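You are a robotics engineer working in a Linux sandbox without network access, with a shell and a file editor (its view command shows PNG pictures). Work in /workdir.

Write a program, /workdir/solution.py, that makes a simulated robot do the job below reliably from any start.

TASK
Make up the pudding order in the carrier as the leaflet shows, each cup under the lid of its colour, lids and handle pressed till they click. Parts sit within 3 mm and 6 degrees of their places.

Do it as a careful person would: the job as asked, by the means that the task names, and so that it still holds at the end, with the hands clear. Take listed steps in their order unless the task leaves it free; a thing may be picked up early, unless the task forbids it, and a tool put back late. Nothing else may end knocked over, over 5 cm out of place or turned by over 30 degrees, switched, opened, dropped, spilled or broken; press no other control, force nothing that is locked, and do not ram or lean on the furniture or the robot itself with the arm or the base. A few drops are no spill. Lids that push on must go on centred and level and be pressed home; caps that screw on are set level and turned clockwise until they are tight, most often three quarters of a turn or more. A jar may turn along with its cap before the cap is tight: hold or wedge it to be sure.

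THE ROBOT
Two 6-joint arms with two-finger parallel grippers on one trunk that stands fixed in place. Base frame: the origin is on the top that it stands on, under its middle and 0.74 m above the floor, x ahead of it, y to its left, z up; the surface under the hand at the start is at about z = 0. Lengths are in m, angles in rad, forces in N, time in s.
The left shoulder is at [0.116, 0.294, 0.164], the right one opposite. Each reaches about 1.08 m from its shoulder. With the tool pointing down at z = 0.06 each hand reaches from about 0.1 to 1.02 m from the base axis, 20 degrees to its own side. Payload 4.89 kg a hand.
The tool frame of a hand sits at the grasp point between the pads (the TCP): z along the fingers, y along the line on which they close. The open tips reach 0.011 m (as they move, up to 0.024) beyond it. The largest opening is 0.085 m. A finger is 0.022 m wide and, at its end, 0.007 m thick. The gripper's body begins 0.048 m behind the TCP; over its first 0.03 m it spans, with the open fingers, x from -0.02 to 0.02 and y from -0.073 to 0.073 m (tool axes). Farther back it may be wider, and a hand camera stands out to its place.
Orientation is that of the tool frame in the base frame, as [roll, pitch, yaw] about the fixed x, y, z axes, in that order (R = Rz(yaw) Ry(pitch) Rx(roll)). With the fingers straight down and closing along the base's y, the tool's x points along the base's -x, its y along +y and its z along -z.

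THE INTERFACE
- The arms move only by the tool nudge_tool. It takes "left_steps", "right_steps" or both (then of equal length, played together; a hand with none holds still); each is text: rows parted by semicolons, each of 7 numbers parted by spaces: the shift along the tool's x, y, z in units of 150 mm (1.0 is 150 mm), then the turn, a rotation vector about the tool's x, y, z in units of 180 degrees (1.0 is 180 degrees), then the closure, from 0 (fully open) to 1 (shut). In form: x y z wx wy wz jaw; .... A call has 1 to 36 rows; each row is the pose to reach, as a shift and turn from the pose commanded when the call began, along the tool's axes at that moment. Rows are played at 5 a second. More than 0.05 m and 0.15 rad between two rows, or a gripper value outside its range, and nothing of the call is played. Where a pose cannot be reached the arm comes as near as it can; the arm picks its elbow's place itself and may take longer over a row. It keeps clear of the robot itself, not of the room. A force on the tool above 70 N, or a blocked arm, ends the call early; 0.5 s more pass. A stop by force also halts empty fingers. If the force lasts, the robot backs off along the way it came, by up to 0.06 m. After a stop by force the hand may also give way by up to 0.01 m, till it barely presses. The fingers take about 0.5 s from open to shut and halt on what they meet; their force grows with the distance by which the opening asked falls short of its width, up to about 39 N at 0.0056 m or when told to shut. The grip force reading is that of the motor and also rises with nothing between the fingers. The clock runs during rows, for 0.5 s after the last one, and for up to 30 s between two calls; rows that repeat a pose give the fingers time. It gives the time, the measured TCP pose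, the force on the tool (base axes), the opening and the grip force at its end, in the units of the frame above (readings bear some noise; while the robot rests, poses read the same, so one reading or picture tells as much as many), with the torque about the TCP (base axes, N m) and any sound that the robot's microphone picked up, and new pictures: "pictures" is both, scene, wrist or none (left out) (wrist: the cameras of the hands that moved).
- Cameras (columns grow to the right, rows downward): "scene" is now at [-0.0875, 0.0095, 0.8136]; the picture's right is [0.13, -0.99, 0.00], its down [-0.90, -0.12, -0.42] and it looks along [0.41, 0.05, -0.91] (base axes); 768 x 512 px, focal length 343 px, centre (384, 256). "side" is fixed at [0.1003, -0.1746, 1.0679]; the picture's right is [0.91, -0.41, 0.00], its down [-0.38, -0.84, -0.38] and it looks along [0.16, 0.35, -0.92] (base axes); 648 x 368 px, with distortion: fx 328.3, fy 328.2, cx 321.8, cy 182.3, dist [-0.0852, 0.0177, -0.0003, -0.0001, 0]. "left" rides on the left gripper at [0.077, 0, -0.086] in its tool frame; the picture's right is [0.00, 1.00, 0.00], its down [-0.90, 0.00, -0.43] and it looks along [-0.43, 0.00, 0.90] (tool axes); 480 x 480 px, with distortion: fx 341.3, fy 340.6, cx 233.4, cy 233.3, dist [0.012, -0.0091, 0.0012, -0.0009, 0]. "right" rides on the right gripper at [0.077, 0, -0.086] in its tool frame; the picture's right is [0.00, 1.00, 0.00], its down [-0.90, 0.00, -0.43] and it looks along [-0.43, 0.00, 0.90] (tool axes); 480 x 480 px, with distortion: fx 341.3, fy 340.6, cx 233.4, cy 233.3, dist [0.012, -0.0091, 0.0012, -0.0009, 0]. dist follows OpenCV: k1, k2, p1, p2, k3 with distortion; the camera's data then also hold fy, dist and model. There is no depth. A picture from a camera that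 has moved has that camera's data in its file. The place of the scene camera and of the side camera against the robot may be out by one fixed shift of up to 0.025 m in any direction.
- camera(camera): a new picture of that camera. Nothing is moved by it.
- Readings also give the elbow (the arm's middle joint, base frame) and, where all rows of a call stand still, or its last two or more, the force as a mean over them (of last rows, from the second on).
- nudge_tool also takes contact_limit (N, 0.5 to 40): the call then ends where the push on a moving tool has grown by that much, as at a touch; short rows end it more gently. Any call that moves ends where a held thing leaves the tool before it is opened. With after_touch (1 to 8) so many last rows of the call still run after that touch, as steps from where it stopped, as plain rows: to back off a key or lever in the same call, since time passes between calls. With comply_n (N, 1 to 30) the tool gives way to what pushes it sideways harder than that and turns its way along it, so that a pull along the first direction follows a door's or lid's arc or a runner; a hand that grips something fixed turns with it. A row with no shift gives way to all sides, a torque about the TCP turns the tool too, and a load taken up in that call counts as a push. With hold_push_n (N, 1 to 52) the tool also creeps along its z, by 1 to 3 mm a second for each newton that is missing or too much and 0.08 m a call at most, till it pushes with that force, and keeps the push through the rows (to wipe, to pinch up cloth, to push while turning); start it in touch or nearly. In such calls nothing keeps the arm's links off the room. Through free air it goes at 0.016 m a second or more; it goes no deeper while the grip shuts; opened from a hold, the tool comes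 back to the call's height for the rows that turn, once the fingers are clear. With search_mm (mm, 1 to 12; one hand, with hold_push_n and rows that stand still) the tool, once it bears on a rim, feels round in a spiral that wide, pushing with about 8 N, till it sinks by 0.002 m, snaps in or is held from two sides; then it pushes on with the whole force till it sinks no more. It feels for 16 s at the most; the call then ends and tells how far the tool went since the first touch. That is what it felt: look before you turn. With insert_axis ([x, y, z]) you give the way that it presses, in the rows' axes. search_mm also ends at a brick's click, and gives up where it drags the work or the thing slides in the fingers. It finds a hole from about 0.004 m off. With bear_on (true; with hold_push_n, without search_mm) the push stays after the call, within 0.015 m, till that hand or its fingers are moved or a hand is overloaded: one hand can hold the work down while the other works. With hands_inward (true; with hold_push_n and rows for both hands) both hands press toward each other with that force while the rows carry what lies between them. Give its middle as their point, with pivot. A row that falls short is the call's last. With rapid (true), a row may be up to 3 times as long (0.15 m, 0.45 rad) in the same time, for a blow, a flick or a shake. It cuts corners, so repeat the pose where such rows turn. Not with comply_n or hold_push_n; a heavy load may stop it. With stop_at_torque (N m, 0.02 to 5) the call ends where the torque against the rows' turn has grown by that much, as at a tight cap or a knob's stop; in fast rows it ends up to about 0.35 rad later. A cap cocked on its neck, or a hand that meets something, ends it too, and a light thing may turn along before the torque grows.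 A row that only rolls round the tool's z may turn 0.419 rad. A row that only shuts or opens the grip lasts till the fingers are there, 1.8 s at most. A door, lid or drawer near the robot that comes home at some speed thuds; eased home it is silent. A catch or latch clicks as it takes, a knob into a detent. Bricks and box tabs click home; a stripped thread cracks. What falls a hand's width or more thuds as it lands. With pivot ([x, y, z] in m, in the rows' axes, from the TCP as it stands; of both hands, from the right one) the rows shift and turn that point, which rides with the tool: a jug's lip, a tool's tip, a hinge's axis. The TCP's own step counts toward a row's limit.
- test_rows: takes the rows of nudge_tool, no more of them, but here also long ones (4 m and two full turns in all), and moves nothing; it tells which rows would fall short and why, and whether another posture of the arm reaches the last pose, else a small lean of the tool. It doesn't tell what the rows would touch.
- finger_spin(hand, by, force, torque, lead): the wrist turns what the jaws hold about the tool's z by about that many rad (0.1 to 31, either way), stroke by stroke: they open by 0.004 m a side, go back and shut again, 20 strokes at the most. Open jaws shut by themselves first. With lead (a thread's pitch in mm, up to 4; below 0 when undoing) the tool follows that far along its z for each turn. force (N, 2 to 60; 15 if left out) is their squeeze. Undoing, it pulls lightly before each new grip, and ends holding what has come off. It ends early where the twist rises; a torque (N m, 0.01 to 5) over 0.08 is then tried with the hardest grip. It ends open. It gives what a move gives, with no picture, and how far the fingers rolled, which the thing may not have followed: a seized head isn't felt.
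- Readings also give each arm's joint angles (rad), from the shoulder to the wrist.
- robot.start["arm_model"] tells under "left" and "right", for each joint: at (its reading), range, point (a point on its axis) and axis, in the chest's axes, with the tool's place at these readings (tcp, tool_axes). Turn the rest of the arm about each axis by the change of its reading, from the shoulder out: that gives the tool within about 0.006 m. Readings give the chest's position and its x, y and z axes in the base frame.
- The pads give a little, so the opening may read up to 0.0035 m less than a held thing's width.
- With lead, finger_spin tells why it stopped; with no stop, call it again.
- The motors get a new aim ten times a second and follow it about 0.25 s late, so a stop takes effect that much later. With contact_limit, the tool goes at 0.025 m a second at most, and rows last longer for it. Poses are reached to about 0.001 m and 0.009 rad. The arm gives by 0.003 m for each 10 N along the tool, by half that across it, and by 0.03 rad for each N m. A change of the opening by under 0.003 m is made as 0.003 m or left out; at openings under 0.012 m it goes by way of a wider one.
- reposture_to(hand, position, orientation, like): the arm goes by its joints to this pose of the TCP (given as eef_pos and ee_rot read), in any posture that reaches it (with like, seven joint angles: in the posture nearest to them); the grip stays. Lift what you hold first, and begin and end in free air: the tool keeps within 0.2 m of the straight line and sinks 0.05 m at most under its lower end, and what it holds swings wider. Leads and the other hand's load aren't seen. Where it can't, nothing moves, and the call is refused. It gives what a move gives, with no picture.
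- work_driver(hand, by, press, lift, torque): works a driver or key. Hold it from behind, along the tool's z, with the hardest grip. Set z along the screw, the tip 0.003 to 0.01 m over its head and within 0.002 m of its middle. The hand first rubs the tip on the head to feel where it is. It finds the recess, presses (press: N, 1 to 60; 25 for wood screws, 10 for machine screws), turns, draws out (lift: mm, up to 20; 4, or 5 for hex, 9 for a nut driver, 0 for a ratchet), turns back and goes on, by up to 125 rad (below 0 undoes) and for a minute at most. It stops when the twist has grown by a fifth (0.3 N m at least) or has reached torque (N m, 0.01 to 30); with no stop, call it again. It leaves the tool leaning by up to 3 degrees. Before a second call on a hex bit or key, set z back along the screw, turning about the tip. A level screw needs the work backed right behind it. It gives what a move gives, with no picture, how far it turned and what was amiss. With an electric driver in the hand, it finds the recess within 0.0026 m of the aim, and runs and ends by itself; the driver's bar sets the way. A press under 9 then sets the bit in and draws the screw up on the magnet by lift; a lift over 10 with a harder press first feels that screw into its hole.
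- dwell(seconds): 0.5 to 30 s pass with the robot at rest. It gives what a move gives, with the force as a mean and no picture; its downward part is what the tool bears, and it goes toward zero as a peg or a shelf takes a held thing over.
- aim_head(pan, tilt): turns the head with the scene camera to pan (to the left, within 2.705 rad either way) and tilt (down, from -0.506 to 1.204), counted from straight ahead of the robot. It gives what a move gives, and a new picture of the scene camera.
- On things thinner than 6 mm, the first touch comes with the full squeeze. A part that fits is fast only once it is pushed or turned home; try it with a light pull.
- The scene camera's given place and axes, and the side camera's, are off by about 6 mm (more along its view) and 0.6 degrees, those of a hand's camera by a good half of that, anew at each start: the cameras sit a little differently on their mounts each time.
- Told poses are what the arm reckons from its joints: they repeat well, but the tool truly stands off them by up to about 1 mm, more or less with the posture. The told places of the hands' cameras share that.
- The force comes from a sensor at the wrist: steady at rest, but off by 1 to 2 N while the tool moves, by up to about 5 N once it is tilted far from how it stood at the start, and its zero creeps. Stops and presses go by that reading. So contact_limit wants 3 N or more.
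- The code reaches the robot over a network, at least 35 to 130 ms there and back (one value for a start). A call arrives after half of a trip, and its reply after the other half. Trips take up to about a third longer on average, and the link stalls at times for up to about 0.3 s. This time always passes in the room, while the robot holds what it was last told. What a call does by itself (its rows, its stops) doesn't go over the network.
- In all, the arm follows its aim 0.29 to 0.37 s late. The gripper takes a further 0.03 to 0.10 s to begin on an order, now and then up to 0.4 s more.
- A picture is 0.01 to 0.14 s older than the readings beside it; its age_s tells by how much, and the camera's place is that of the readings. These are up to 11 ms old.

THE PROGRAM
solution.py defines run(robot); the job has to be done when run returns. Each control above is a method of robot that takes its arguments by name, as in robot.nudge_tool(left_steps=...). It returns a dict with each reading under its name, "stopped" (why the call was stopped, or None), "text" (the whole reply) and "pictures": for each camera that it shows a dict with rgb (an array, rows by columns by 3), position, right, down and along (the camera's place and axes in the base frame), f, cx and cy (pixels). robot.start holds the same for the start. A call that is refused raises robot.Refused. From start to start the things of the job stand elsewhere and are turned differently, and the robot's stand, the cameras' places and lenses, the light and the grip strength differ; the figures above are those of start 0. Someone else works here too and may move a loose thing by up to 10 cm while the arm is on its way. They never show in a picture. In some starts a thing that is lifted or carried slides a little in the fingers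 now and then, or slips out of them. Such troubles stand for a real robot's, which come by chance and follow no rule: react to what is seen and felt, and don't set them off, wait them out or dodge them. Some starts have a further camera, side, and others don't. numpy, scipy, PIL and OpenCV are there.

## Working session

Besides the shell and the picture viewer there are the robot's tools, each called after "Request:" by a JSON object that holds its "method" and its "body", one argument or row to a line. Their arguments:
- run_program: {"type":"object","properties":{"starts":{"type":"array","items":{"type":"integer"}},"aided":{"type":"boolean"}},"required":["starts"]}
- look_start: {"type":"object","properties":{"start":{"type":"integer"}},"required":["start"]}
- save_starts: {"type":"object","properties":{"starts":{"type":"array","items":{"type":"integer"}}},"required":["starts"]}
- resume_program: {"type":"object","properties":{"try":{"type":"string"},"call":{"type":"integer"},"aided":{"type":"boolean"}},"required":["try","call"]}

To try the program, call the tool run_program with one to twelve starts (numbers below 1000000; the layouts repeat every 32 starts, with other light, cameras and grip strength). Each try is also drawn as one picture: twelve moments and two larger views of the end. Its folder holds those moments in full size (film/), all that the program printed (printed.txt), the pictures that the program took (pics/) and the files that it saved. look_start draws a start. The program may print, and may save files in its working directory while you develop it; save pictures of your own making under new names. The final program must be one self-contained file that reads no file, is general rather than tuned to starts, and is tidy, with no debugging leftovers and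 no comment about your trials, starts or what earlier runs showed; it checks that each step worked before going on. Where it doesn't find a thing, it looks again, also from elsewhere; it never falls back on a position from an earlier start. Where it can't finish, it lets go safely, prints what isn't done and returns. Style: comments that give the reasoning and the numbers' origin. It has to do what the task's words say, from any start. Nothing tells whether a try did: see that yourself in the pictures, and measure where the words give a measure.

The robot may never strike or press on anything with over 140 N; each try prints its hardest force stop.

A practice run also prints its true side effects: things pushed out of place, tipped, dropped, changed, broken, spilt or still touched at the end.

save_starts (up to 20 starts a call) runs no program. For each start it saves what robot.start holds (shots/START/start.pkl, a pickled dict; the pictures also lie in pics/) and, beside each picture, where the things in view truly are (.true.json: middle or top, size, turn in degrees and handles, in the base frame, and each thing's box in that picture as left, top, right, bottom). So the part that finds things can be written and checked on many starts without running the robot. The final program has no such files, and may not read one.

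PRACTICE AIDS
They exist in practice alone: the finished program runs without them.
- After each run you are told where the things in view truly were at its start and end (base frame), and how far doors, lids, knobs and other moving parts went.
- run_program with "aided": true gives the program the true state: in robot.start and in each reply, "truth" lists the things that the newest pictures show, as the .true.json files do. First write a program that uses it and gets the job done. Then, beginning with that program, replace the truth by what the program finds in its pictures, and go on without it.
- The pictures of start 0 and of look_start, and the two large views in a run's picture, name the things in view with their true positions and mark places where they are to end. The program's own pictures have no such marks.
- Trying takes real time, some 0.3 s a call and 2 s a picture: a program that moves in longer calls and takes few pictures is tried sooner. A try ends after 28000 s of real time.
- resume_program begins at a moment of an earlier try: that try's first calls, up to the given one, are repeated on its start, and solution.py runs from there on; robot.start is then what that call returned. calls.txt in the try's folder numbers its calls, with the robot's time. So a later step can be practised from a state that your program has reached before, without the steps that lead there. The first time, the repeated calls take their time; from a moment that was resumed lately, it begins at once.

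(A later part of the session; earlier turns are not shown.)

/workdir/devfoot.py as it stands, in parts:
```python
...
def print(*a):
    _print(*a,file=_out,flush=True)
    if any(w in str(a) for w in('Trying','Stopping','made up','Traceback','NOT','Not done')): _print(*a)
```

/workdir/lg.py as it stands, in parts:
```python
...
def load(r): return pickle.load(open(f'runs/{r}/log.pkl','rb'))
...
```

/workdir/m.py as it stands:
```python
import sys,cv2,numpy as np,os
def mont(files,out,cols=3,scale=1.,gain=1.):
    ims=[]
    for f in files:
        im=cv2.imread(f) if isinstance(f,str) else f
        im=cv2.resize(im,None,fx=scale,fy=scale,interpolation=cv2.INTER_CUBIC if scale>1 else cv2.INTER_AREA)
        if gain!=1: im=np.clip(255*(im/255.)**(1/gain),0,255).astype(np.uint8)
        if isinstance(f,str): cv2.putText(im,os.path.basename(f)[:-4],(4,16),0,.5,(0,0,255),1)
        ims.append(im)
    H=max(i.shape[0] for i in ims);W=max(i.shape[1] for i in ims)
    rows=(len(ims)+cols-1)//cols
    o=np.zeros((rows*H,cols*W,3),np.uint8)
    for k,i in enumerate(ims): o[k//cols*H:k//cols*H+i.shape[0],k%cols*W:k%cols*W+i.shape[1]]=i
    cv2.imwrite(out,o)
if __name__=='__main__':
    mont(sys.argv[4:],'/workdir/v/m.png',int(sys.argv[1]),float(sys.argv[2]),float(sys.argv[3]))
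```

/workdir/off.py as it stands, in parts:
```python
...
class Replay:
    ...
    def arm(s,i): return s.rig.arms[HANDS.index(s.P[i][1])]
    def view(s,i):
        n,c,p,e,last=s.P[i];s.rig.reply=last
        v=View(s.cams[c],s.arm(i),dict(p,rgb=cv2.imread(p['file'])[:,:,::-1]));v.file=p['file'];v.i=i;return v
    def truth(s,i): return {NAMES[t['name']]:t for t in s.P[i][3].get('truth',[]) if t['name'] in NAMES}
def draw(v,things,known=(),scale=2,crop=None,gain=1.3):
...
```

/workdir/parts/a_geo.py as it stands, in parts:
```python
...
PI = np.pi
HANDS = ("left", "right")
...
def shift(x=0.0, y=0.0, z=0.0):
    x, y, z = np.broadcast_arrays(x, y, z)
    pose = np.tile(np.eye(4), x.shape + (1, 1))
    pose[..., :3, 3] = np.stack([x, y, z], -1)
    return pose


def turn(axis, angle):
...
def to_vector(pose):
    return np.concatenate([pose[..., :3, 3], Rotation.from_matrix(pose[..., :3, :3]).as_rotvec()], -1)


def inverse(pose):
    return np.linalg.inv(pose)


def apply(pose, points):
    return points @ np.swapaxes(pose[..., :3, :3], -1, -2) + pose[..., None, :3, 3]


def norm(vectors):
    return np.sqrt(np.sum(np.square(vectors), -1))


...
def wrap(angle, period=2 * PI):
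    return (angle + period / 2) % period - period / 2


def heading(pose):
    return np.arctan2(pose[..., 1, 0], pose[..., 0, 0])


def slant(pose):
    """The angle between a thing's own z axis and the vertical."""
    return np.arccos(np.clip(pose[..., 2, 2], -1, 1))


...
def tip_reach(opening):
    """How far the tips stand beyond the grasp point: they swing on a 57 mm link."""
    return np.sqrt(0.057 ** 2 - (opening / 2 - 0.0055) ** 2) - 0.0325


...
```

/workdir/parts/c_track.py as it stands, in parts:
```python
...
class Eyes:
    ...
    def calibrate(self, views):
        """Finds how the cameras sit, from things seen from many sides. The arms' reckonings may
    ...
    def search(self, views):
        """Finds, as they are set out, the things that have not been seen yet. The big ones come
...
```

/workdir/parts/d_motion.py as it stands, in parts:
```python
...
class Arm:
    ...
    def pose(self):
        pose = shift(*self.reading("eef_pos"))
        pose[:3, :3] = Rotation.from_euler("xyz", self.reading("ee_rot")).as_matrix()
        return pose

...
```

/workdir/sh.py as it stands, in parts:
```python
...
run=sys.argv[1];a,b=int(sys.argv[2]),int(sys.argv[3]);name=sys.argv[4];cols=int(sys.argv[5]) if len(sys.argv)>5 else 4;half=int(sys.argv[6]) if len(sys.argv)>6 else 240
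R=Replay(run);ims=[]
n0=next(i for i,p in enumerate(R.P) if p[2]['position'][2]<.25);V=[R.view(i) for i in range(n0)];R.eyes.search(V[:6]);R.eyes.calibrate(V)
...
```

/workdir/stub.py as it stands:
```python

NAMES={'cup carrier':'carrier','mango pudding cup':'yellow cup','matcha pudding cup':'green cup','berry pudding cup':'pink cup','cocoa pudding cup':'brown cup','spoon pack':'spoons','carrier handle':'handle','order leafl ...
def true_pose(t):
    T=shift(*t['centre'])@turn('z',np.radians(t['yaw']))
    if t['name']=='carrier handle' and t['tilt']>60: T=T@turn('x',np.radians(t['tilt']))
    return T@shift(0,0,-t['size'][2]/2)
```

View /workdir/v/m.png

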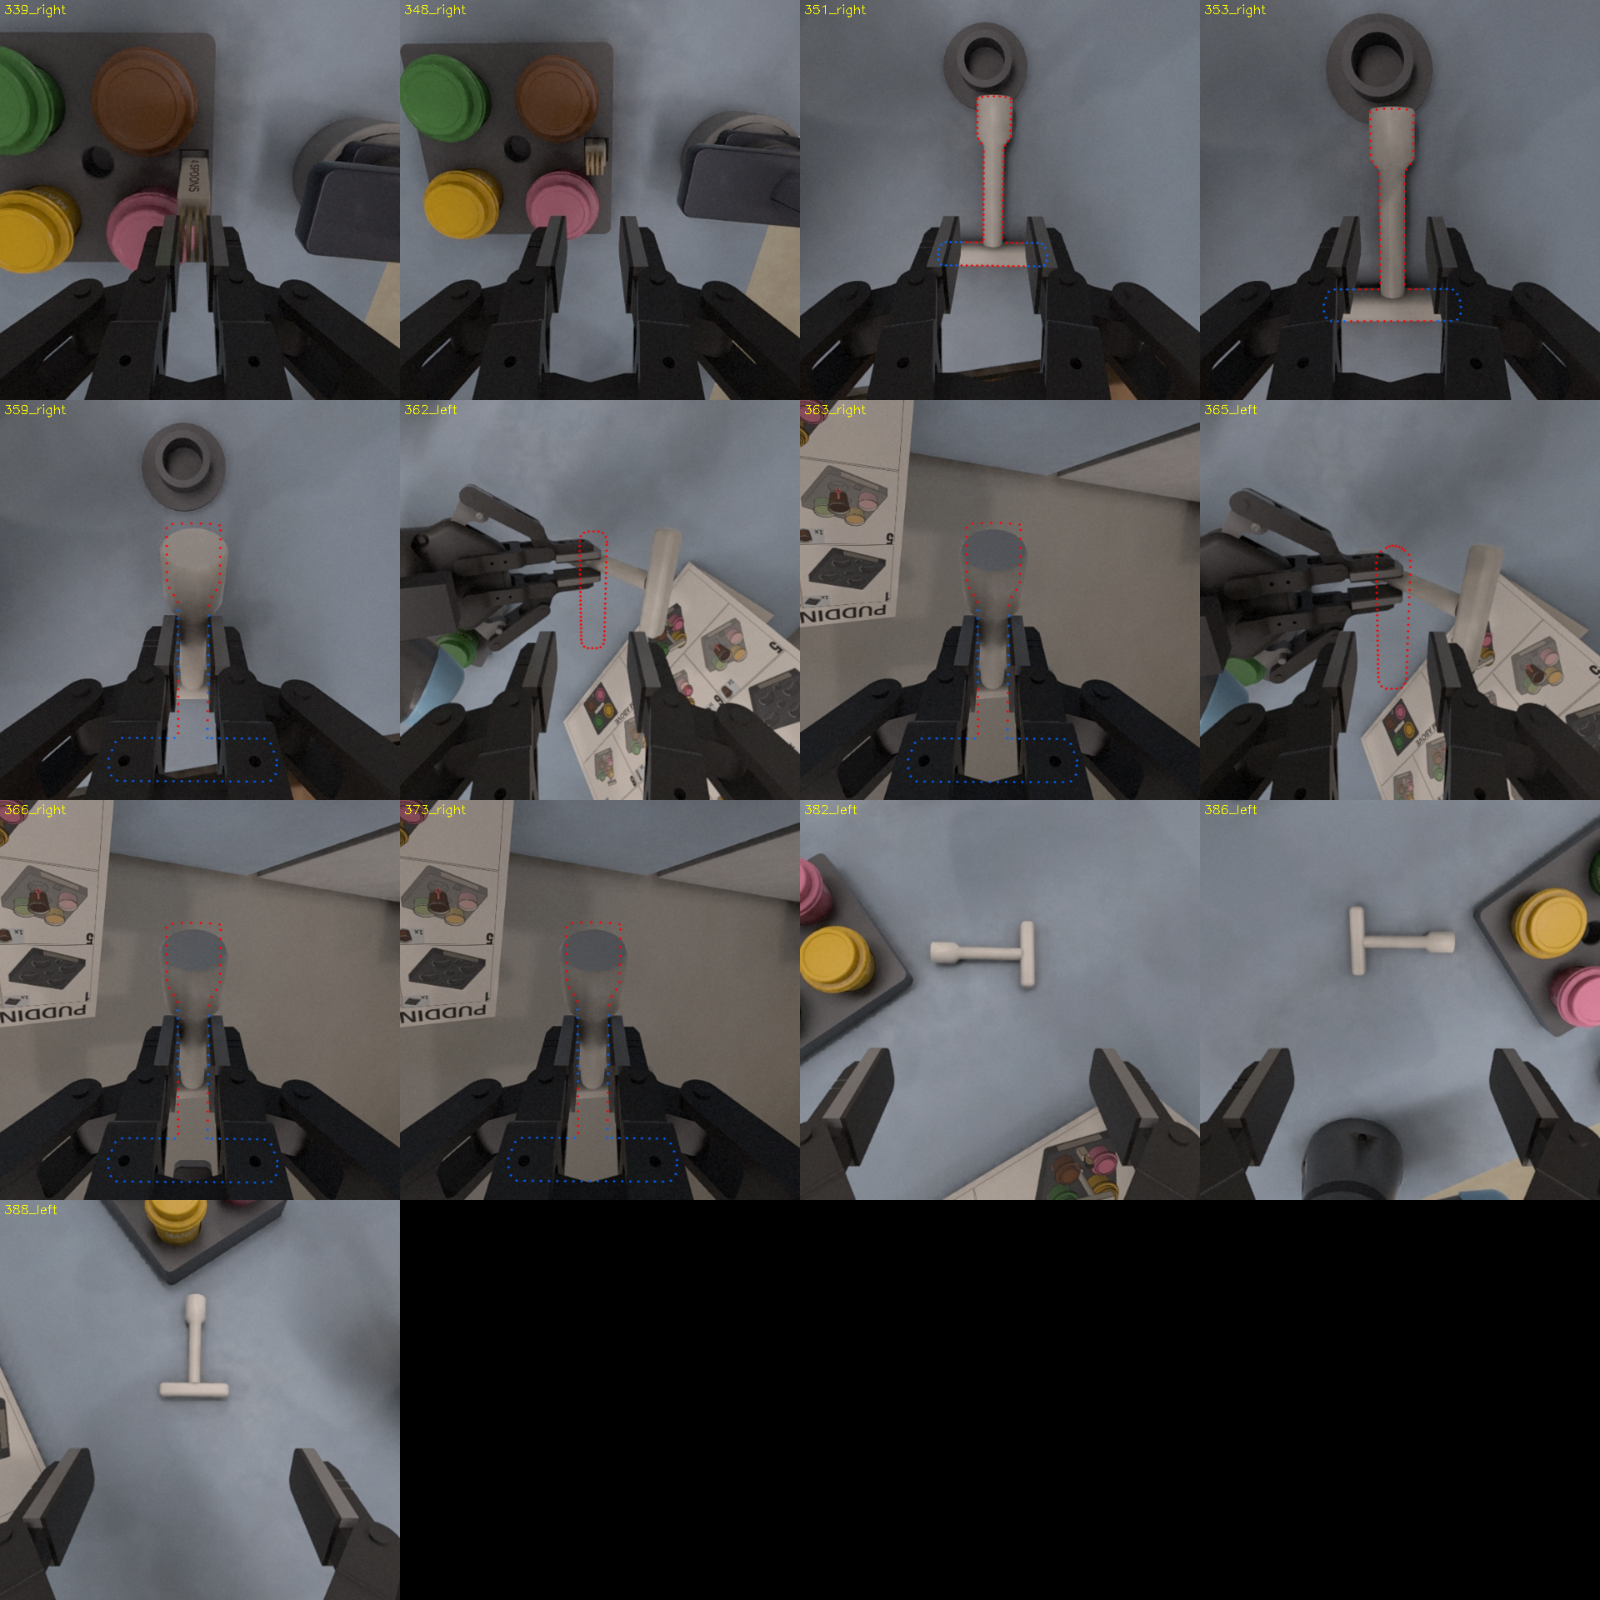

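```bash
cd /workdir && cat > mkcal.py <<'E'
# caches each run's camera calibration
from off import *
os.makedirs('cal',exist_ok=True)
for run in sys.argv[1:]:
    R=Replay(run);n0=next((i for i,p in enumerate(R.P) if p[2]['position'][2]<.25),14);n0=min(n0,24)
    V=[R.view(i) for i in range(n0)];R.eyes.search(V[:8] if run<'012' else V[:6]);ok=R.eyes.calibrate(V)
    print(run,n0,ok,*[to_vector(c.mount)*1000 for c in R.cams.values()])
    pickle.dump({h:(c.mount,c.table) for h,c in R.cams.items()},open(f'cal/{run}.pkl','wb'))
E
cat >> off.py <<'E'
def calibrated(run):
    R=Replay(run)
    for h,(m,t) in pickle.load(open(f'cal/{run}.pkl','rb')).items(): R.cams[h].mount,R.cams[h].table=m,t
    return R
def restore(R,i):
    "the view and the beliefs just before picture i"
    from lg import pose
    v=R.view(i);e=R.P[i][3]
    for nm,(p,g,s) in e['belief'].items(): th=R.by[nm];th.pose,th.grip,th.seated=p,g,s
    for a in R.rig.arms:
        a.load=e['loads'][a.hand] and R.by[e['loads'][a.hand]]
        if a.load: a.firm_grip=a.load.grip;a.load.pose=a.pose@a.load.grip
    return v
E
export OMP_NUM_THREADS=1; python3 mkcal.py $(ls runs | grep -E '^011_') > v/a.txt 2>&1 & python3 mkcal.py $(ls runs | grep -E '^01[23]_') > v/b.txt 2>&1; wait; cat v/a.txt v/b.txt
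```

```text
011_start32 20 True [ 2.19  0.97 -2.68 -2.21  1.47 -2.37] [-4.41  3.93 -8.62  3.48 -2.94 -4.41]
011_start33 20 True [ 3.28 -4.51 -0.38 -2.55 -6.44  0.98] [ 2.07  0.96  1.57 -4.51 -2.15  0.54]
011_start37 20 True [-0.26  3.01  4.29 -2.37  1.2   3.75] [-1.2  -2.84  8.67 -1.07  3.01 -4.87]
011_start38 20 True [-0.54 -0.67  5.2   3.91 -0.05  2.44] [ 2.54  2.17  3.01 -5.67  4.05 -2.03]
011_start39 20 True [ 2.78 -3.78  1.99  0.05  1.76  2.07] [ 0.1  -5.03 -1.74 -0.9  -2.97  5.39]
011_start40 20 True [ 1.94  0.81  2.96 -6.16 -3.46 -2.56] [ 1.73 -0.53  3.45  1.15  1.68 -5.11]
011_start45 20 True [ 1.27  0.29  6.76  3.73 -0.31  2.08] [-0.48 -1.4   4.83 -4.31  1.38 -0.37]
011_start47 24 True [-1.88 -0.7   1.88 -8.61 -2.9   3.35] [ 0.62 -0.05  5.   -0.43  4.09  2.29]
011_start52 20 True [ 5.84  3.55  3.37  4.    6.78 -4.4 ] [-1.04  1.58  2.49 -4.22 -2.55  1.9 ]
011_start54 20 True [ 0.65 -0.83  9.35 -0.42 -6.65 -1.3 ] [ 3.1  -0.19  1.78  6.24 -2.03 -0.21]
011_start60 16 True [ 2.09 -1.64  2.38  7.74 -1.59  4.91] [ 0.91  2.89  3.69 -0.61 -1.47  8.93]
011_start62 20 True [-2.05 -0.01  1.99 -2.49  4.65 -1.98] [ 1.96  3.99 -1.05 -1.49  1.39 -2.17]
012_start67 20 True [-3.5   0.47  2.47 -2.27 -0.21  6.9 ] [-4.92 -3.42  4.64 -2.72  5.44  2.74]
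012_start68 14 True [-2.99  1.21 -6.1  -9.63 -0.53 -2.17] [ 1.12  1.09 -4.55 -6.22  3.98 -3.51]
013_start64 24 True [-0.97 -2.74 -3.6  -0.3   5.27 -3.14] [-0.41 -2.13  1.66 10.12  1.81 -4.24]
013_start65 20 True [-1.07  0.38 -2.46  4.35 -4.74  3.21] [-1.06 -0.26  0.17 -2.44 -3.22  1.99]
013_start69 14 True [ 0.16  2.11  1.37 -3.42 -3.46  2.53] [-1.98  0.73  2.62 -0.31 -1.18  3.3 ]
013_start71 14 True [-0.08 -1.46 -3.15  4.66 -1.47 -0.85] [ 0.02  2.97 -1.59 -0.73 -3.63 -0.87]
013_start73 14 True [ 0.51 -1.67 -0.94  1.83  5.47 -3.75] [ 1.02  2.96 -1.25 -8.68 -2.21 -4.21]
013_start76 14 True [-3.56  2.02 -0.05  0.82  7.12 -7.58] [ 1.07 -1.89  2.81 -3.28  4.53  1.34]
013_start77 14 True [-0.92 -1.37 -0.87  0.31  5.35  1.27] [-0.57 -2.22 -2.23  3.49  2.22 -2.25]
013_start78 14 True [ 0.92  0.59 -2.15 -1.32  0.27 -3.8 ] [-0.84 -1.75 -0.65  1.75 -0.75 -0.05]
013_start79 14 True [-3.13 -0.69 -3.22  6.46  2.3   0.42] [ 0.54 -3.04 -6.85 -4.18 -5.14 -1.66]
013_start84 14 True [ 1.03 -1.62 -2.9  -3.57  5.38  0.75] [ 0.23  1.04  9.75  5.57  0.15 -7.25]
013_start86 14 True [-1.02  0.62 10.54 -5.01 -5.05 -4.79] [-1.82 -2.05  0.83  0.49 -0.01  2.74]
013_start94 14 True [-0.27 -1.79  1.82 -5.07  3.4  -0.92] [ 0.35 -1.16  0.51  3.78 -2.8  -3.92]
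```

```bash
cd /workdir && cat > mkheld.py <<'E'
# true grips in all pictures of held parts
from off import *
from lg import pose
from scipy.optimize import least_squares
out=[]
for run in sorted(r[:-4] for r in os.listdir('cal')):
    R=Replay(run);nominal={}
    for i,(n,c,p,e,last) in enumerate(R.P):
        for h in HANDS:
            nm=e['loads'][h]
            if not nm: nominal.pop(h,None);continue
            if h not in nominal or nominal[h][0]!=nm: nominal[h]=(nm,e['belief'][nm][1],None)
            t=R.truth(i).get(nm);th=R.by[nm]
            if not t: continue
            g0=nominal[h][1];T=pose(last,h);pad=shift(0,0,tip_reach(last[h+'_gripper_width'])-.008)
            def G(x): return pad@shift(*x[:3])@turn('y',x[3])@turn('x',x[4])@inverse(pad)@g0
            def res(x):
                P=T@G(x);r=[*(apply(P,th.middle[None])[0]-t['centre'])/.0005,(np.degrees(slant(P))-t['tilt'])/.5]
                if not th.round and abs(t['tilt']-90)>0: r.append(np.degrees(wrap(heading(P)-np.radians(t['yaw']),PI/2 if th.kind=='spoons' else PI))/1.5)
                return np.r_[r,x/[.01,.001,.01,.3,.1]]
            x=min((least_squares(res,[0,0,0,s,0],x_scale=[.001,.001,.001,.02,.02]) for s in(-.1,.1)),key=lambda r:r.cost).x
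            out.append(dict(run=run,i=i,call=n,cam=c,hand=h,name=nm,nominal=g0,true=G(x),x=x,across=abs(g0[0,2])>.7))
            if (norm(x[:3])>.0035 or norm(x[3:])>.07) and (nominal[h][2] is None or norm((x-nominal[h][2])*[1,1,1,.04,.04])>.002):
                print(run,i,n,c,h,nm,'across'*out[-1]['across'],(x[:3]*1000).round(1),np.degrees(x[3:]).round(0));nominal[h]=(nm,g0,x)
pickle.dump(out,open('held.pkl','wb'));print(len(out))
E
python3 mkheld.py
```

```text
Traceback (most recent call last):
  File "/workdir/mkheld.py", line 24, in <module>
    print(run,i,n,c,h,nm,'across'*out[-1]['across'],(x[:3]*1000).round(1),np.degrees(x[3:]).round(0));nominal[h]=(nm,g0,x)
                         ~~~~~~~~^~~~~~~~~~~~~~~~~~
TypeError: can't multiply sequence by non-int of type 'numpy.bool'
```

```bash
cd /workdir && sed -i "s/across=abs(g0\[0,2\])>.7/across=bool(abs(g0[0,2])>.7)/" mkheld.py && python3 mkheld.py
```

```text
011_start33 82 294 left left handle  [-0.1  0.2  8.2] [0. 0.]
013_start64 45 125 right right green cup  [ 2.3 -0.5  2.7] [0. 4.]
013_start73 77 317 right right handle across [-1.6 -0.3  8. ] [39. -0.]
013_start73 78 320 left right handle across [-1.8  0.   7.9] [41.  6.]
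013_start76 41 151 right right yellow lid  [0.5 0.2 4.2] [ 0. -1.]
013_start94 63 201 right right yellow lid  [ 5.4  0.2 -1.5] [-147.   -1.]
013_start94 64 204 left right yellow lid  [ -2.6  -0.2 -12.3] [-67.   0.]
013_start94 68 215 right right yellow lid  [ -3.7   0.4 -13.1] [-61.  -1.]
894
```

```bash
cd /workdir && cat > t15.py <<'E'
from off import *
H=pickle.load(open('held.pkl','rb'));kind=sys.argv[1];rng=np.random.default_rng(int(sys.argv[2]))
H=[h for h in H if h['name'].endswith(kind) and h['cam']==h['hand']];H=[H[i] for i in sorted(rng.choice(len(H),12,False))]
ims=[];R=None
for h in H:
    if R is None or R.run!=h['run']: R=calibrated(h['run'])
    v=restore(R,h['i']);th=R.by[h['name']];th.pose=R.arm(h['i']).pose@h['true']
    light,r,y=np.moveaxis(v.colours,-1,0);w=(r+y)/(light+.1)/np.sqrt(2)
    a=draw(v,[th],(),1);b=np.uint8(255*np.dstack([v.materials['grey'],v.materials['pale'],v.materials['tan']]));c=cv2.applyColorMap(np.uint8(np.clip(w*500+25,0,255)),cv2.COLORMAP_JET)
    ims.append(np.hstack([x[60:380,170:310] for x in (a,b,c)]))
cv2.imwrite('v/m.png',np.vstack([np.hstack(ims[i:i+4]) for i in range(0,12,4)]))
E
python3 t15.py spoons 0; cp v/m.png v/m1.png; python3 t15.py handle 0
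```

```text
(no output)
```

View /workdir/v/m1.png

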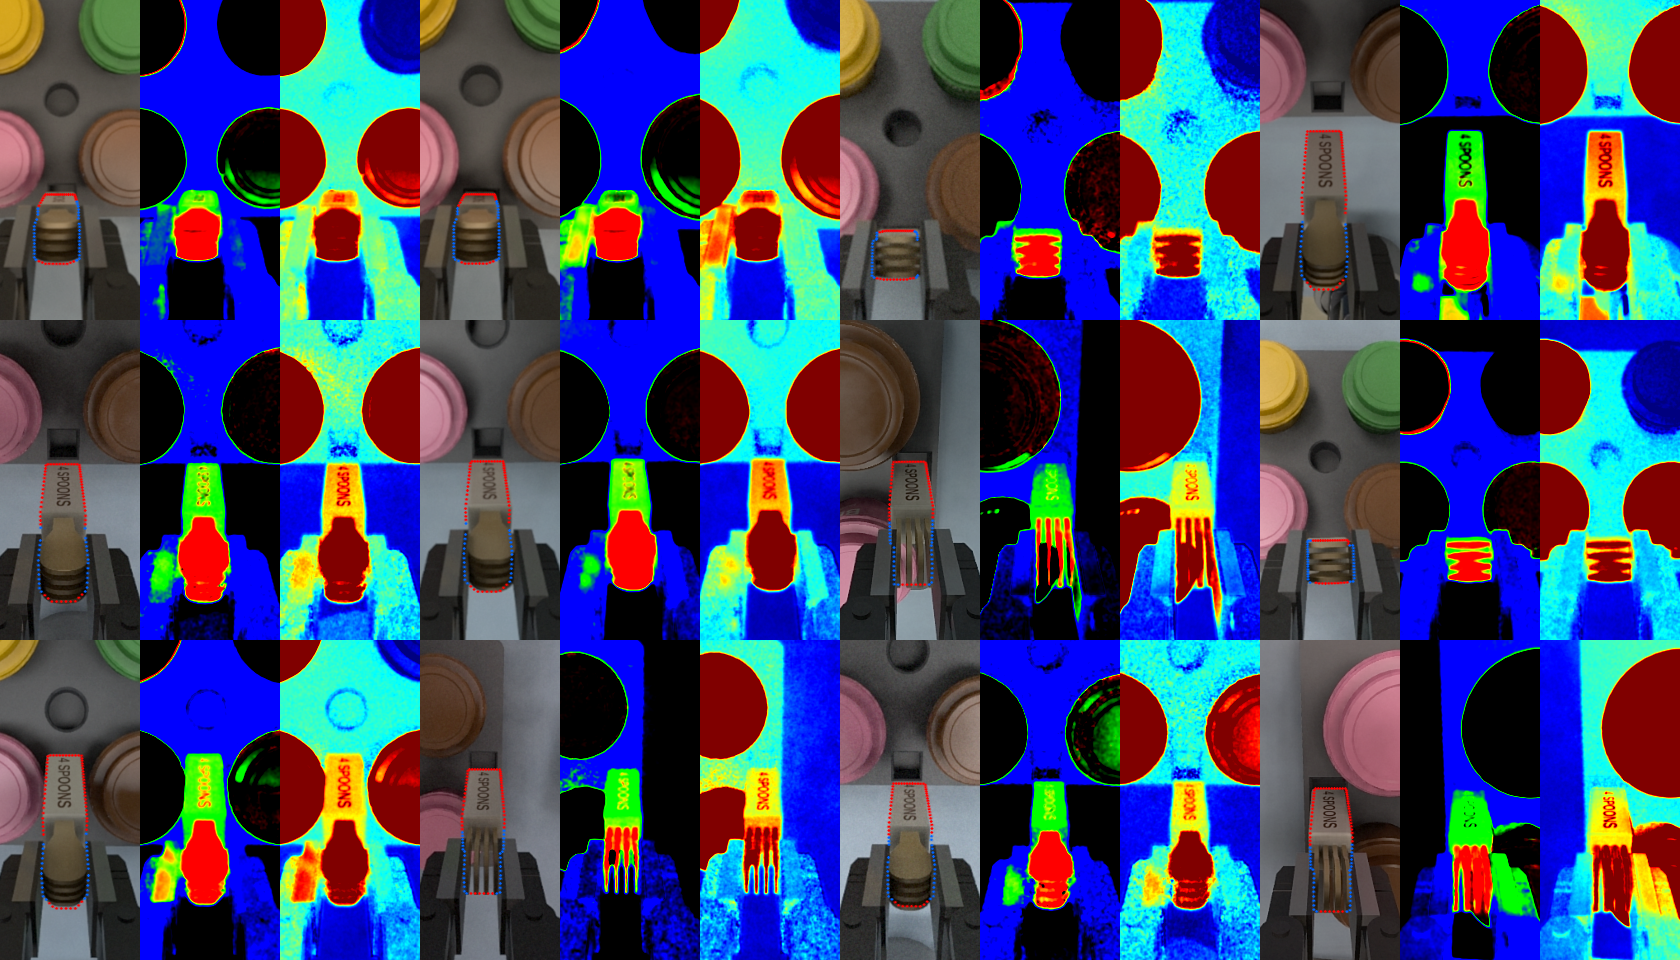

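View /workdir/v/m.png

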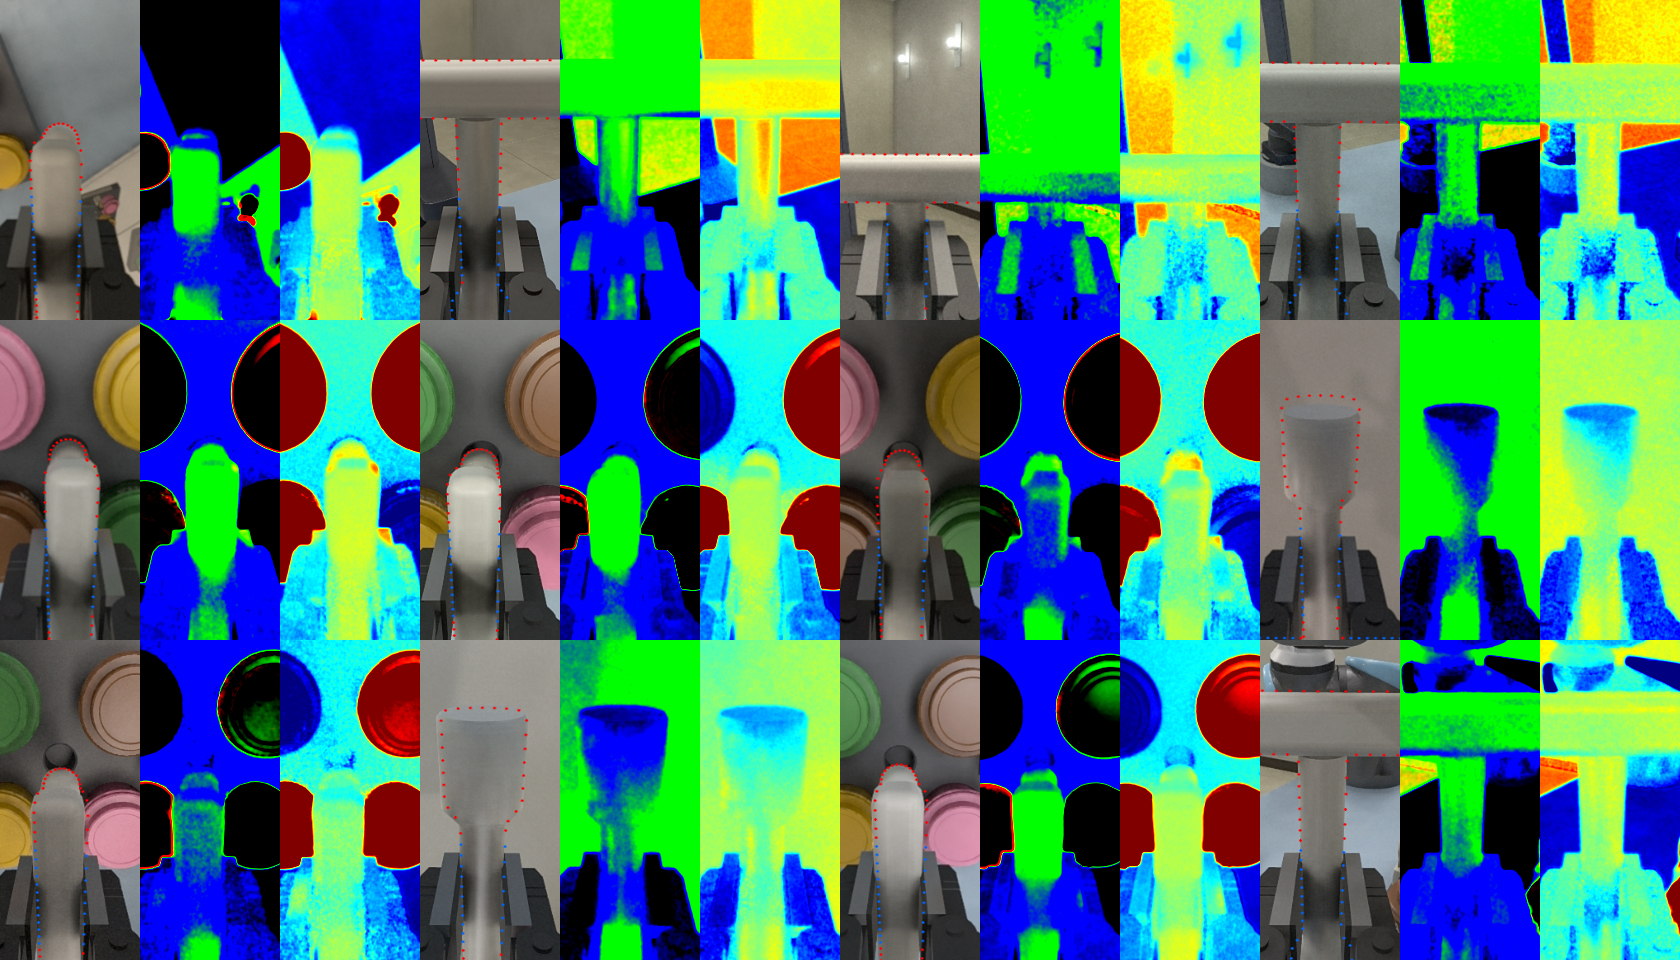

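```bash
cd /workdir && python3 - <<'E'
s=open('sh.py').read()
s=s.replace("R=Replay(run);ims=[]","R=calibrated(run);ims=[]")
s='\n'.join(l for l in s.split('\n') if not l.startswith('n0='))
open('sh.py','w').write(s)
E
python3 sh.py 013_start73 383 440 handle 6 120 | cut -c1-170
```

```text
100 383 right w16.1 [ 360.4  -250.6   340.7     1.04    0.01   -0.01] | truth ([0.359, -0.251, 0.278], 60.0, 0) | belief (array([ 360.16, -249.95,  278.26]), 1)
101 389 left w85.1 [363.3  186.2  450.5   -0.2    0.51   0.36] | truth ([0.314, -0.112, 0.027], 27.0, 75) | belief False
102 391 left w85.1 [364.   185.8  449.4   -0.4   -0.51   0.37] | truth ([0.314, -0.112, 0.027], 27.0, 75) | belief False
103 393 left w85.1 [383.9 180.  420.2  -0.3  -0.    0.7] | truth ([0.314, -0.112, 0.027], 27.0, 75) | belief False
104 395 right w85.1 [ 365.9  -185.1   449.9     0.19   -0.51    0.37] | truth ([0.314, -0.112, 0.027], 27.0, 75) | belief False
105 397 right w85.1 [ 363.7  -185.2   450.1     0.41    0.51    0.36] | truth ([0.314, -0.112, 0.027], 27.0, 75) | belief False
106 399 right w85.1 [ 383.3  -179.4   419.5     0.3     0.      0.71] | truth ([0.314, -0.112, 0.027], 27.0, 75) | belief False
107 401 right w85.1 [434.1  -98.6  181.1    0.52  -0.     0.6 ] | truth ([0.314, -0.112, 0.027], 27.0, 75) | belief False
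108 403 right w85.1 [ 221.2  -154.9   180.3    -3.14   -0.      0.6 ] | truth ([0.314, -0.112, 0.027], 27.0, 75) | belief False
109 406 right w85.1 [ 391.5  -254.    180.4    -1.05   -0.      0.61] | truth ([0.314, -0.112, 0.027], 27.0, 75) | belief False
110 408 right w85.1 [ 411.1  -108.4   198.5     0.52   -0.01    0.6 ] | truth ([0.314, -0.112, 0.027], 27.0, 75) | belief False
111 410 right w85.1 [ 198.8  -166.5   199.7    -3.13    0.      0.6 ] | truth ([0.314, -0.112, 0.027], 27.0, 75) | belief False
112 413 right w85.1 [ 369.8  -265.4   198.6    -1.05   -0.      0.6 ] | truth ([0.314, -0.112, 0.027], 27.0, 75) | belief False
113 415 right w85.1 [403.7  -37.5  181.     0.52  -0.     0.6 ] | truth ([0.314, -0.112, 0.027], 27.0, 75) | belief False
114 418 left w85.1 [ 205.3  -151.7   181.4    -2.62   -0.      0.6 ] | truth ([0.314, -0.112, 0.027], 27.0, 75) | belief False
115 423 right w85.1 [291.2  -69.7  214.1    2.09   0.     0.15] | truth ([0.314, -0.112, 0.027], 27.0, 75) | belief False
116 427 left w30.8 [ 315.1  -114.    119.3    -1.1    -0.     -0.04] | truth ([0.314, -0.112, 0.027], 27.0, 75) | belief (array([ 315.17, -113.98,   40.64]), 92)
117 429 left w30.8 [ 315.9  -116.3    89.8    -1.11    0.     -0.05] | truth ([0.314, -0.112, 0.027], 27.0, 75) | belief (array([ 315.94, -116.11,   40.65]), 92)
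118 439 left w85.1 [364.9  186.   450.8   -0.2    0.51   0.37] | truth ([0.313, -0.113, 0.027], 27.0, 75) | belief (array([ 315.74, -116.47,   40.65]), 92)
```

View /workdir/v/m.png

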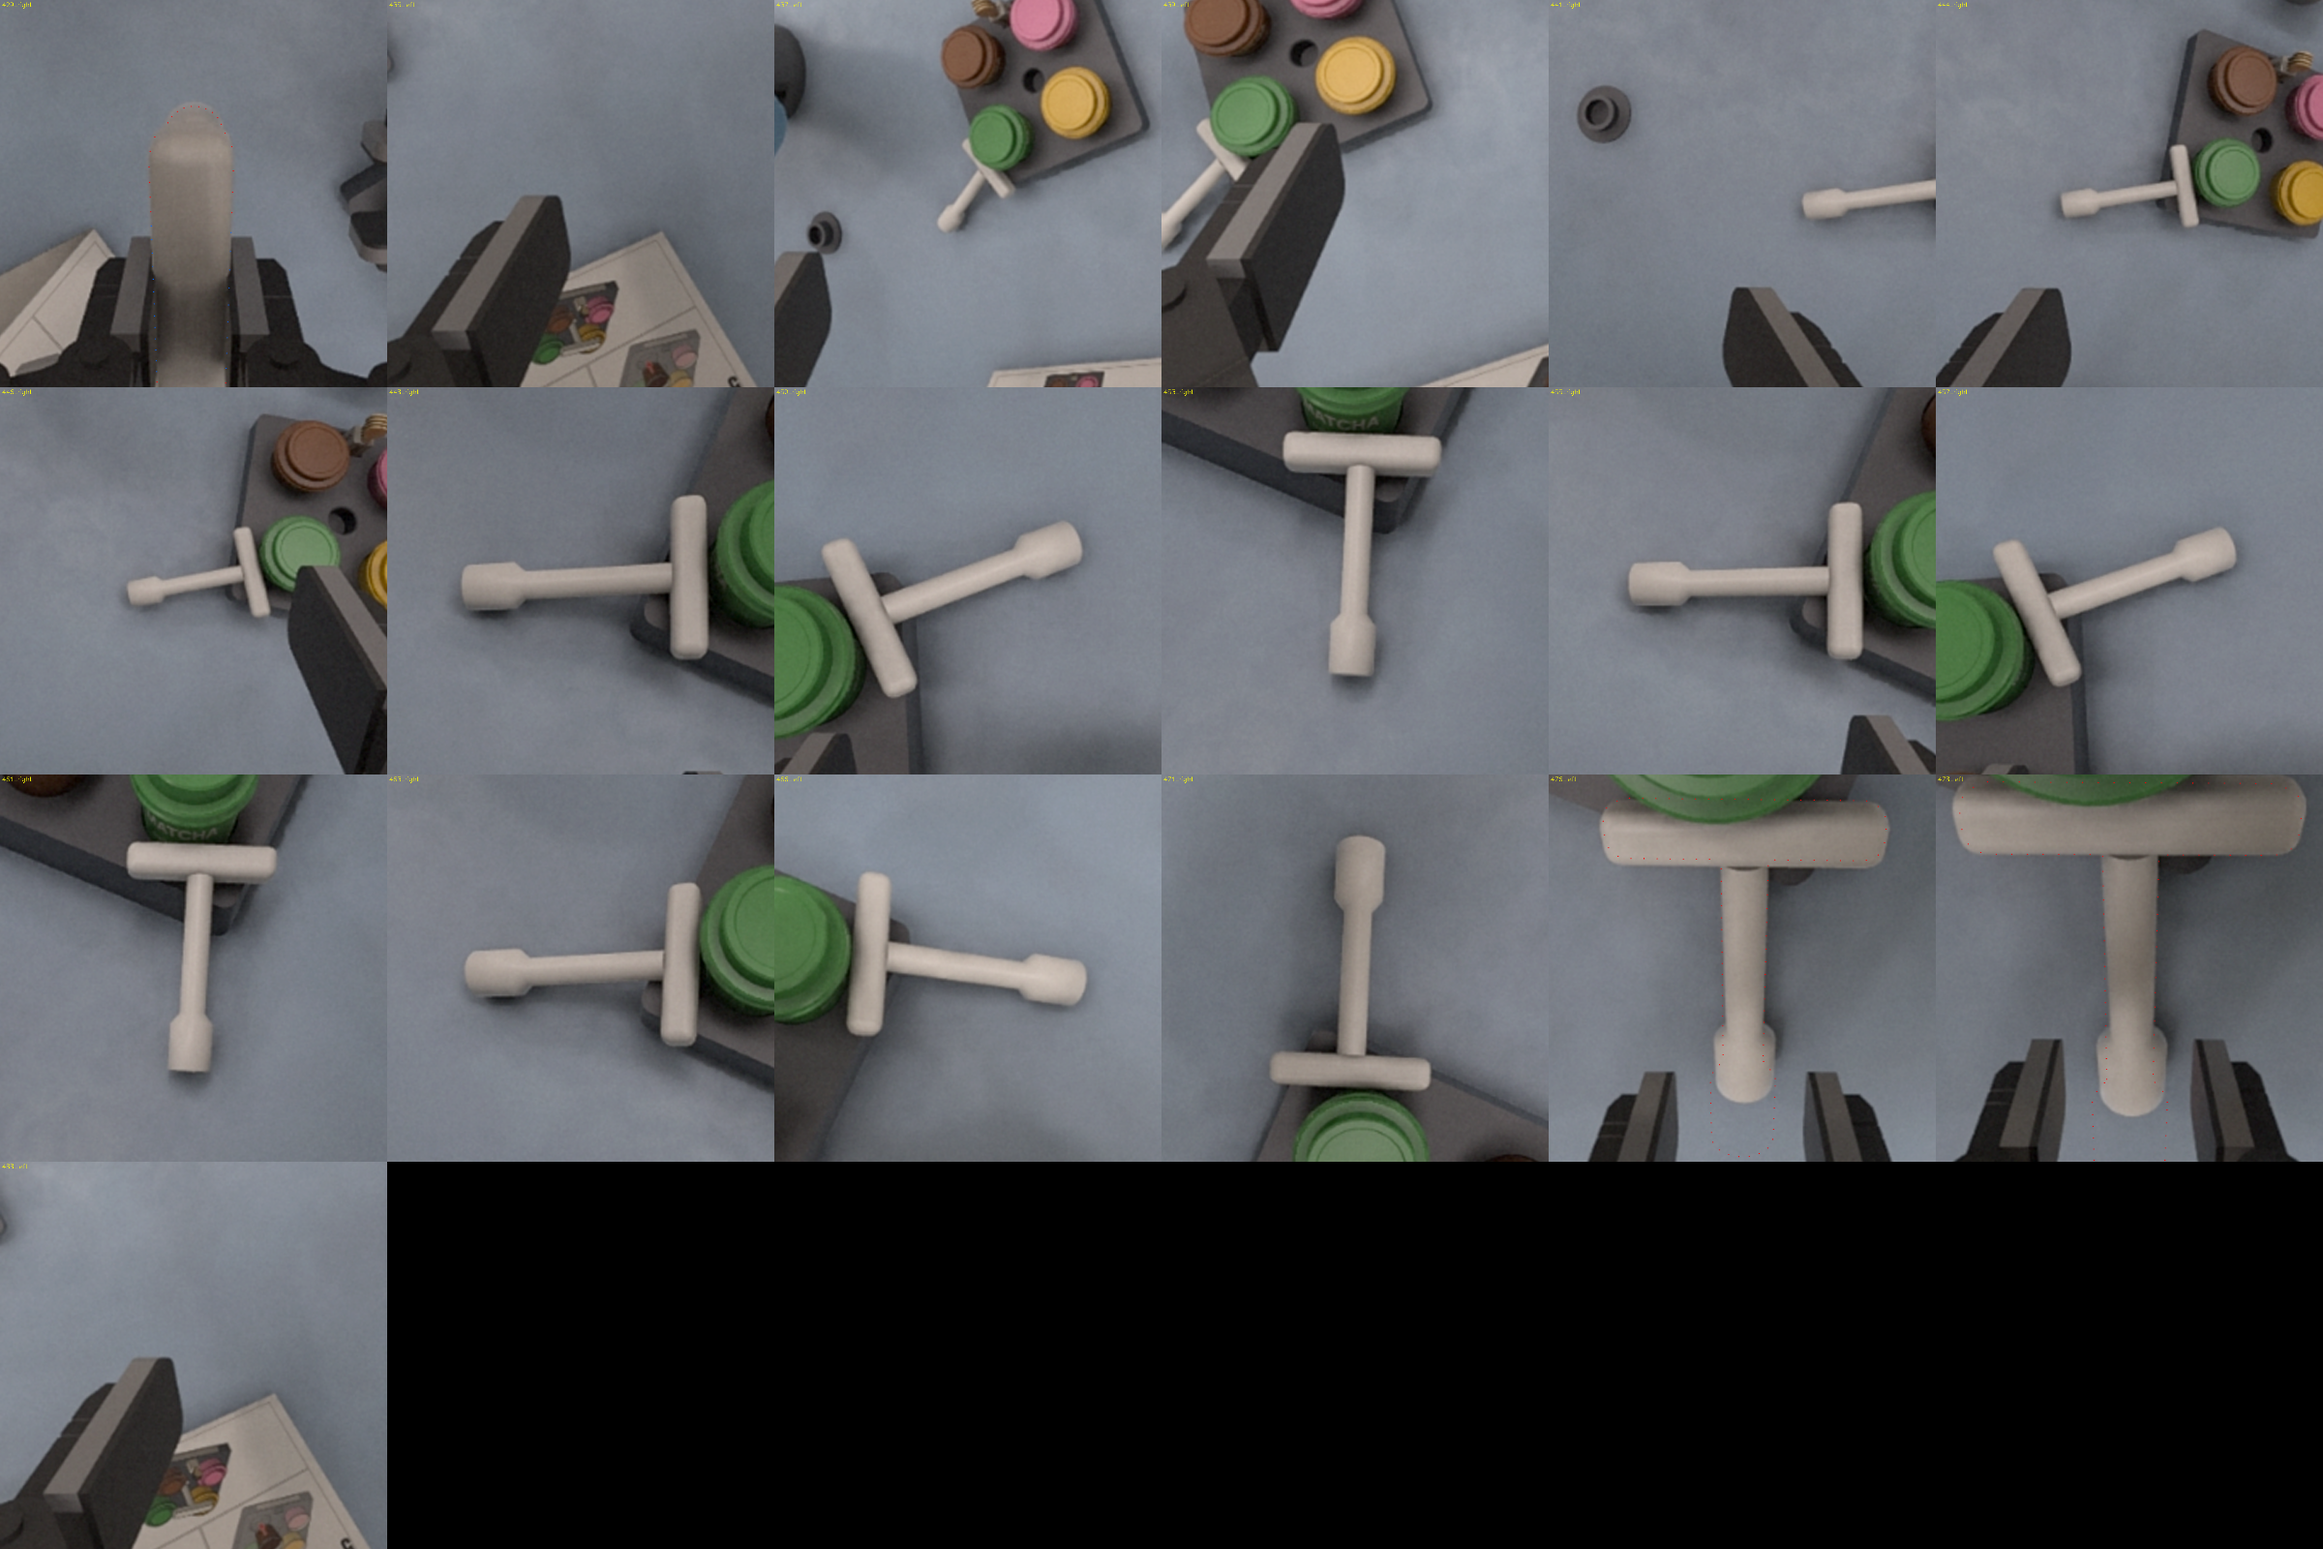

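```bash
cd /workdir && python3 sh.py 013_start69 138 152 "yellow lid" 5 | cut -c1-190; cp v/m.png v/m1.png; cat runs/013_start84/notes.txt | cut -c1-220; python3 bel.py 3.5 013_start84 013_start94 013_start79| awk '$1>42 || /start/'; python3 sh.py 013_start84 345 420 handle 6 | cut -c1-190
```

```text
40 144 left w85.1 [365.1  185.1  449.6   -0.2    0.51   0.36] | truth ([0.194, -0.277, 0.008], 171.0, 0) | belief (array([ 145.38, -228.57,    8.02]), 0)
41 146 left w85.1 [364.7  185.8  450.    -0.4   -0.51   0.36] | truth ([0.194, -0.277, 0.008], 171.0, 0) | belief (array([ 145.38, -228.57,    8.02]), 0)
42 148 left w85.1 [383.5 179.6 419.9  -0.3   0.    0.7] | truth ([0.194, -0.277, 0.008], 171.0, 0) | belief (array([ 145.38, -228.57,    8.02]), 0)
43 150 right w85.1 [ 363.9  -185.8   452.2     0.2    -0.51    0.37] | truth ([0.194, -0.277, 0.008], 171.0, 0) | belief (array([ 145.38, -228.57,    8.02]), 0)
44 152 right w85.1 [ 364.3  -186.1   450.4     0.4     0.51    0.36] | truth ([0.194, -0.277, 0.008], 171.0, 0) | belief (array([ 145.38, -228.57,    8.02]), 0)
Trying again: the spoons is not where it was.
Trying again: the handle does not go in.
   [call 404 t 691.1 heard thud | stopped in row 15 (left hand): the held thing left the tool; the commanded pose is now the measured one [] ]
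Trying again: the handle slipped out of the left hand.
   [call 441 t 775.5 heard None | None ['row 2 (row 2: the arm would meet the other arm; short by 0.006 m and 0.0 rad)'] ]
Trying again: the left arm fell short of a pose.
The order is made up.
013_start84 1009.7
   338 handle held [-0.2  4.8 -0.9] -1.9 0.0
   523 handle held [0.  3.8 2.4] -1.8 0.3
   551 carrier free [ 0.1  4.4 -0.5] 0.1 0.2
   551 pink cup seated [ 0.7  3.6 -0.6] 0.1 0
   551 brown cup seated [ 0.4  3.7 -0.6] 0.1 0
   551 pink lid seated [ 0.6  3.6 -0.6] 0.1 0
   551 brown lid seated [ 0.3  3.8 -0.6] 0.1 0
   551 spoons seated [ 0.1  4.5 -0.7] 0.1 0.2
   551 handle seated [ 0.   4.4 -0.5] 0.1 0.2
013_start94 847.3
   83 pink cup free [57.7 47.4  0. ] 0.0 0
   192 yellow lid free [ -8.5   0.1 -13. ] 146.0 0
   195 yellow lid free [-10.1  -0.8 -13. ] 146.0 0
   201 yellow lid held [-10.5  -0.2 -12.2] 146.9 0
   204 yellow lid held [-4.   7.6 13.8] -66.9 0
013_start79 813.0
92 351 left w16.0 [337.3   41.6  211.8    1.61   0.     0.03] | truth ([0.338, 0.038, 0.15], -88.0, 2) | belief (array([337.22,  42.49, 149.56]), 0)
93 354 left w16.0 [336.8   41.1  162.1    1.61   0.01  -0.01] | truth ([0.337, 0.039, 0.1], -88.0, 1) | belief (array([337.07,  41.08,  99.62]), 0)
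94 363 left w16.0 [337.5   41.1  212.2    1.61   0.01   0.02] | truth ([0.338, 0.037, 0.15], -88.0, 1) | belief (array([337.09,  42.  , 149.91]), 0)
95 366 left w16.0 [337.7   45.4  162.3    1.61   0.    -0.01] | truth ([0.338, 0.044, 0.101], -88.0, 0) | belief (array([338.05,  44.82,  99.56]), 0)
96 377 left w16.0 [337.9   41.9  211.3    1.61   0.     0.02] | truth ([0.338, 0.038, 0.15], -88.0, 2) | belief (array([337.58,  43.06, 149.05]), 0)
97 380 left w16.0 [335.4   42.6  162.5    1.61   0.    -0.01] | truth ([0.336, 0.041, 0.101], -88.0, 1) | belief (array([335.69,  42.26,  99.92]), 0)
98 391 left w16.0 [336.8   42.1  212.4    1.61   0.     0.02] | truth ([0.337, 0.038, 0.151], -88.0, 1) | belief (array([336.66,  42.93, 150.12]), 0)
99 394 left w16.0 [339.9   43.   162.6    1.61   0.01  -0.02] | truth ([0.34, 0.042, 0.101], -88.0, 1) | belief (array([339.64,  42.62,  99.86]), 0)
100 403 left w16.0 [339.9   41.8  212.3    1.61  -0.01   0.02] | truth ([0.341, 0.038, 0.151], -88.0, 1) | belief (array([340.08,  42.59, 149.97]), 0)
101 408 left w85.2 [364.5  185.3  450.    -0.19   0.51   0.37] | truth ([0.264, 0.245, 0.011], -106.0, 92) | belief False
102 410 left w85.2 [364.3  185.   450.4   -0.41  -0.51   0.37] | truth ([0.264, 0.245, 0.011], -106.0, 92) | belief False
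103 412 left w85.2 [383.5  180.5  419.7   -0.3   -0.     0.69] | truth ([0.264, 0.245, 0.011], -106.0, 92) | belief False
104 414 right w84.8 [ 362.7  -186.2   450.2     0.2    -0.51    0.37] | truth ([0.264, 0.245, 0.011], -106.0, 92) | belief False
105 416 right w84.8 [ 364.7  -185.9   450.      0.4     0.51    0.37] | truth ([0.264, 0.245, 0.011], -106.0, 92) | belief False
106 418 right w84.8 [ 383.7 -179.2  420.1    0.3   -0.     0.7] | truth ([0.264, 0.245, 0.011], -106.0, 92) | belief False
107 420 left w85.2 [418.5  235.5  180.3    0.01   0.     0.61] | truth ([0.264, 0.245, 0.011], -106.0, 92) | belief False
```

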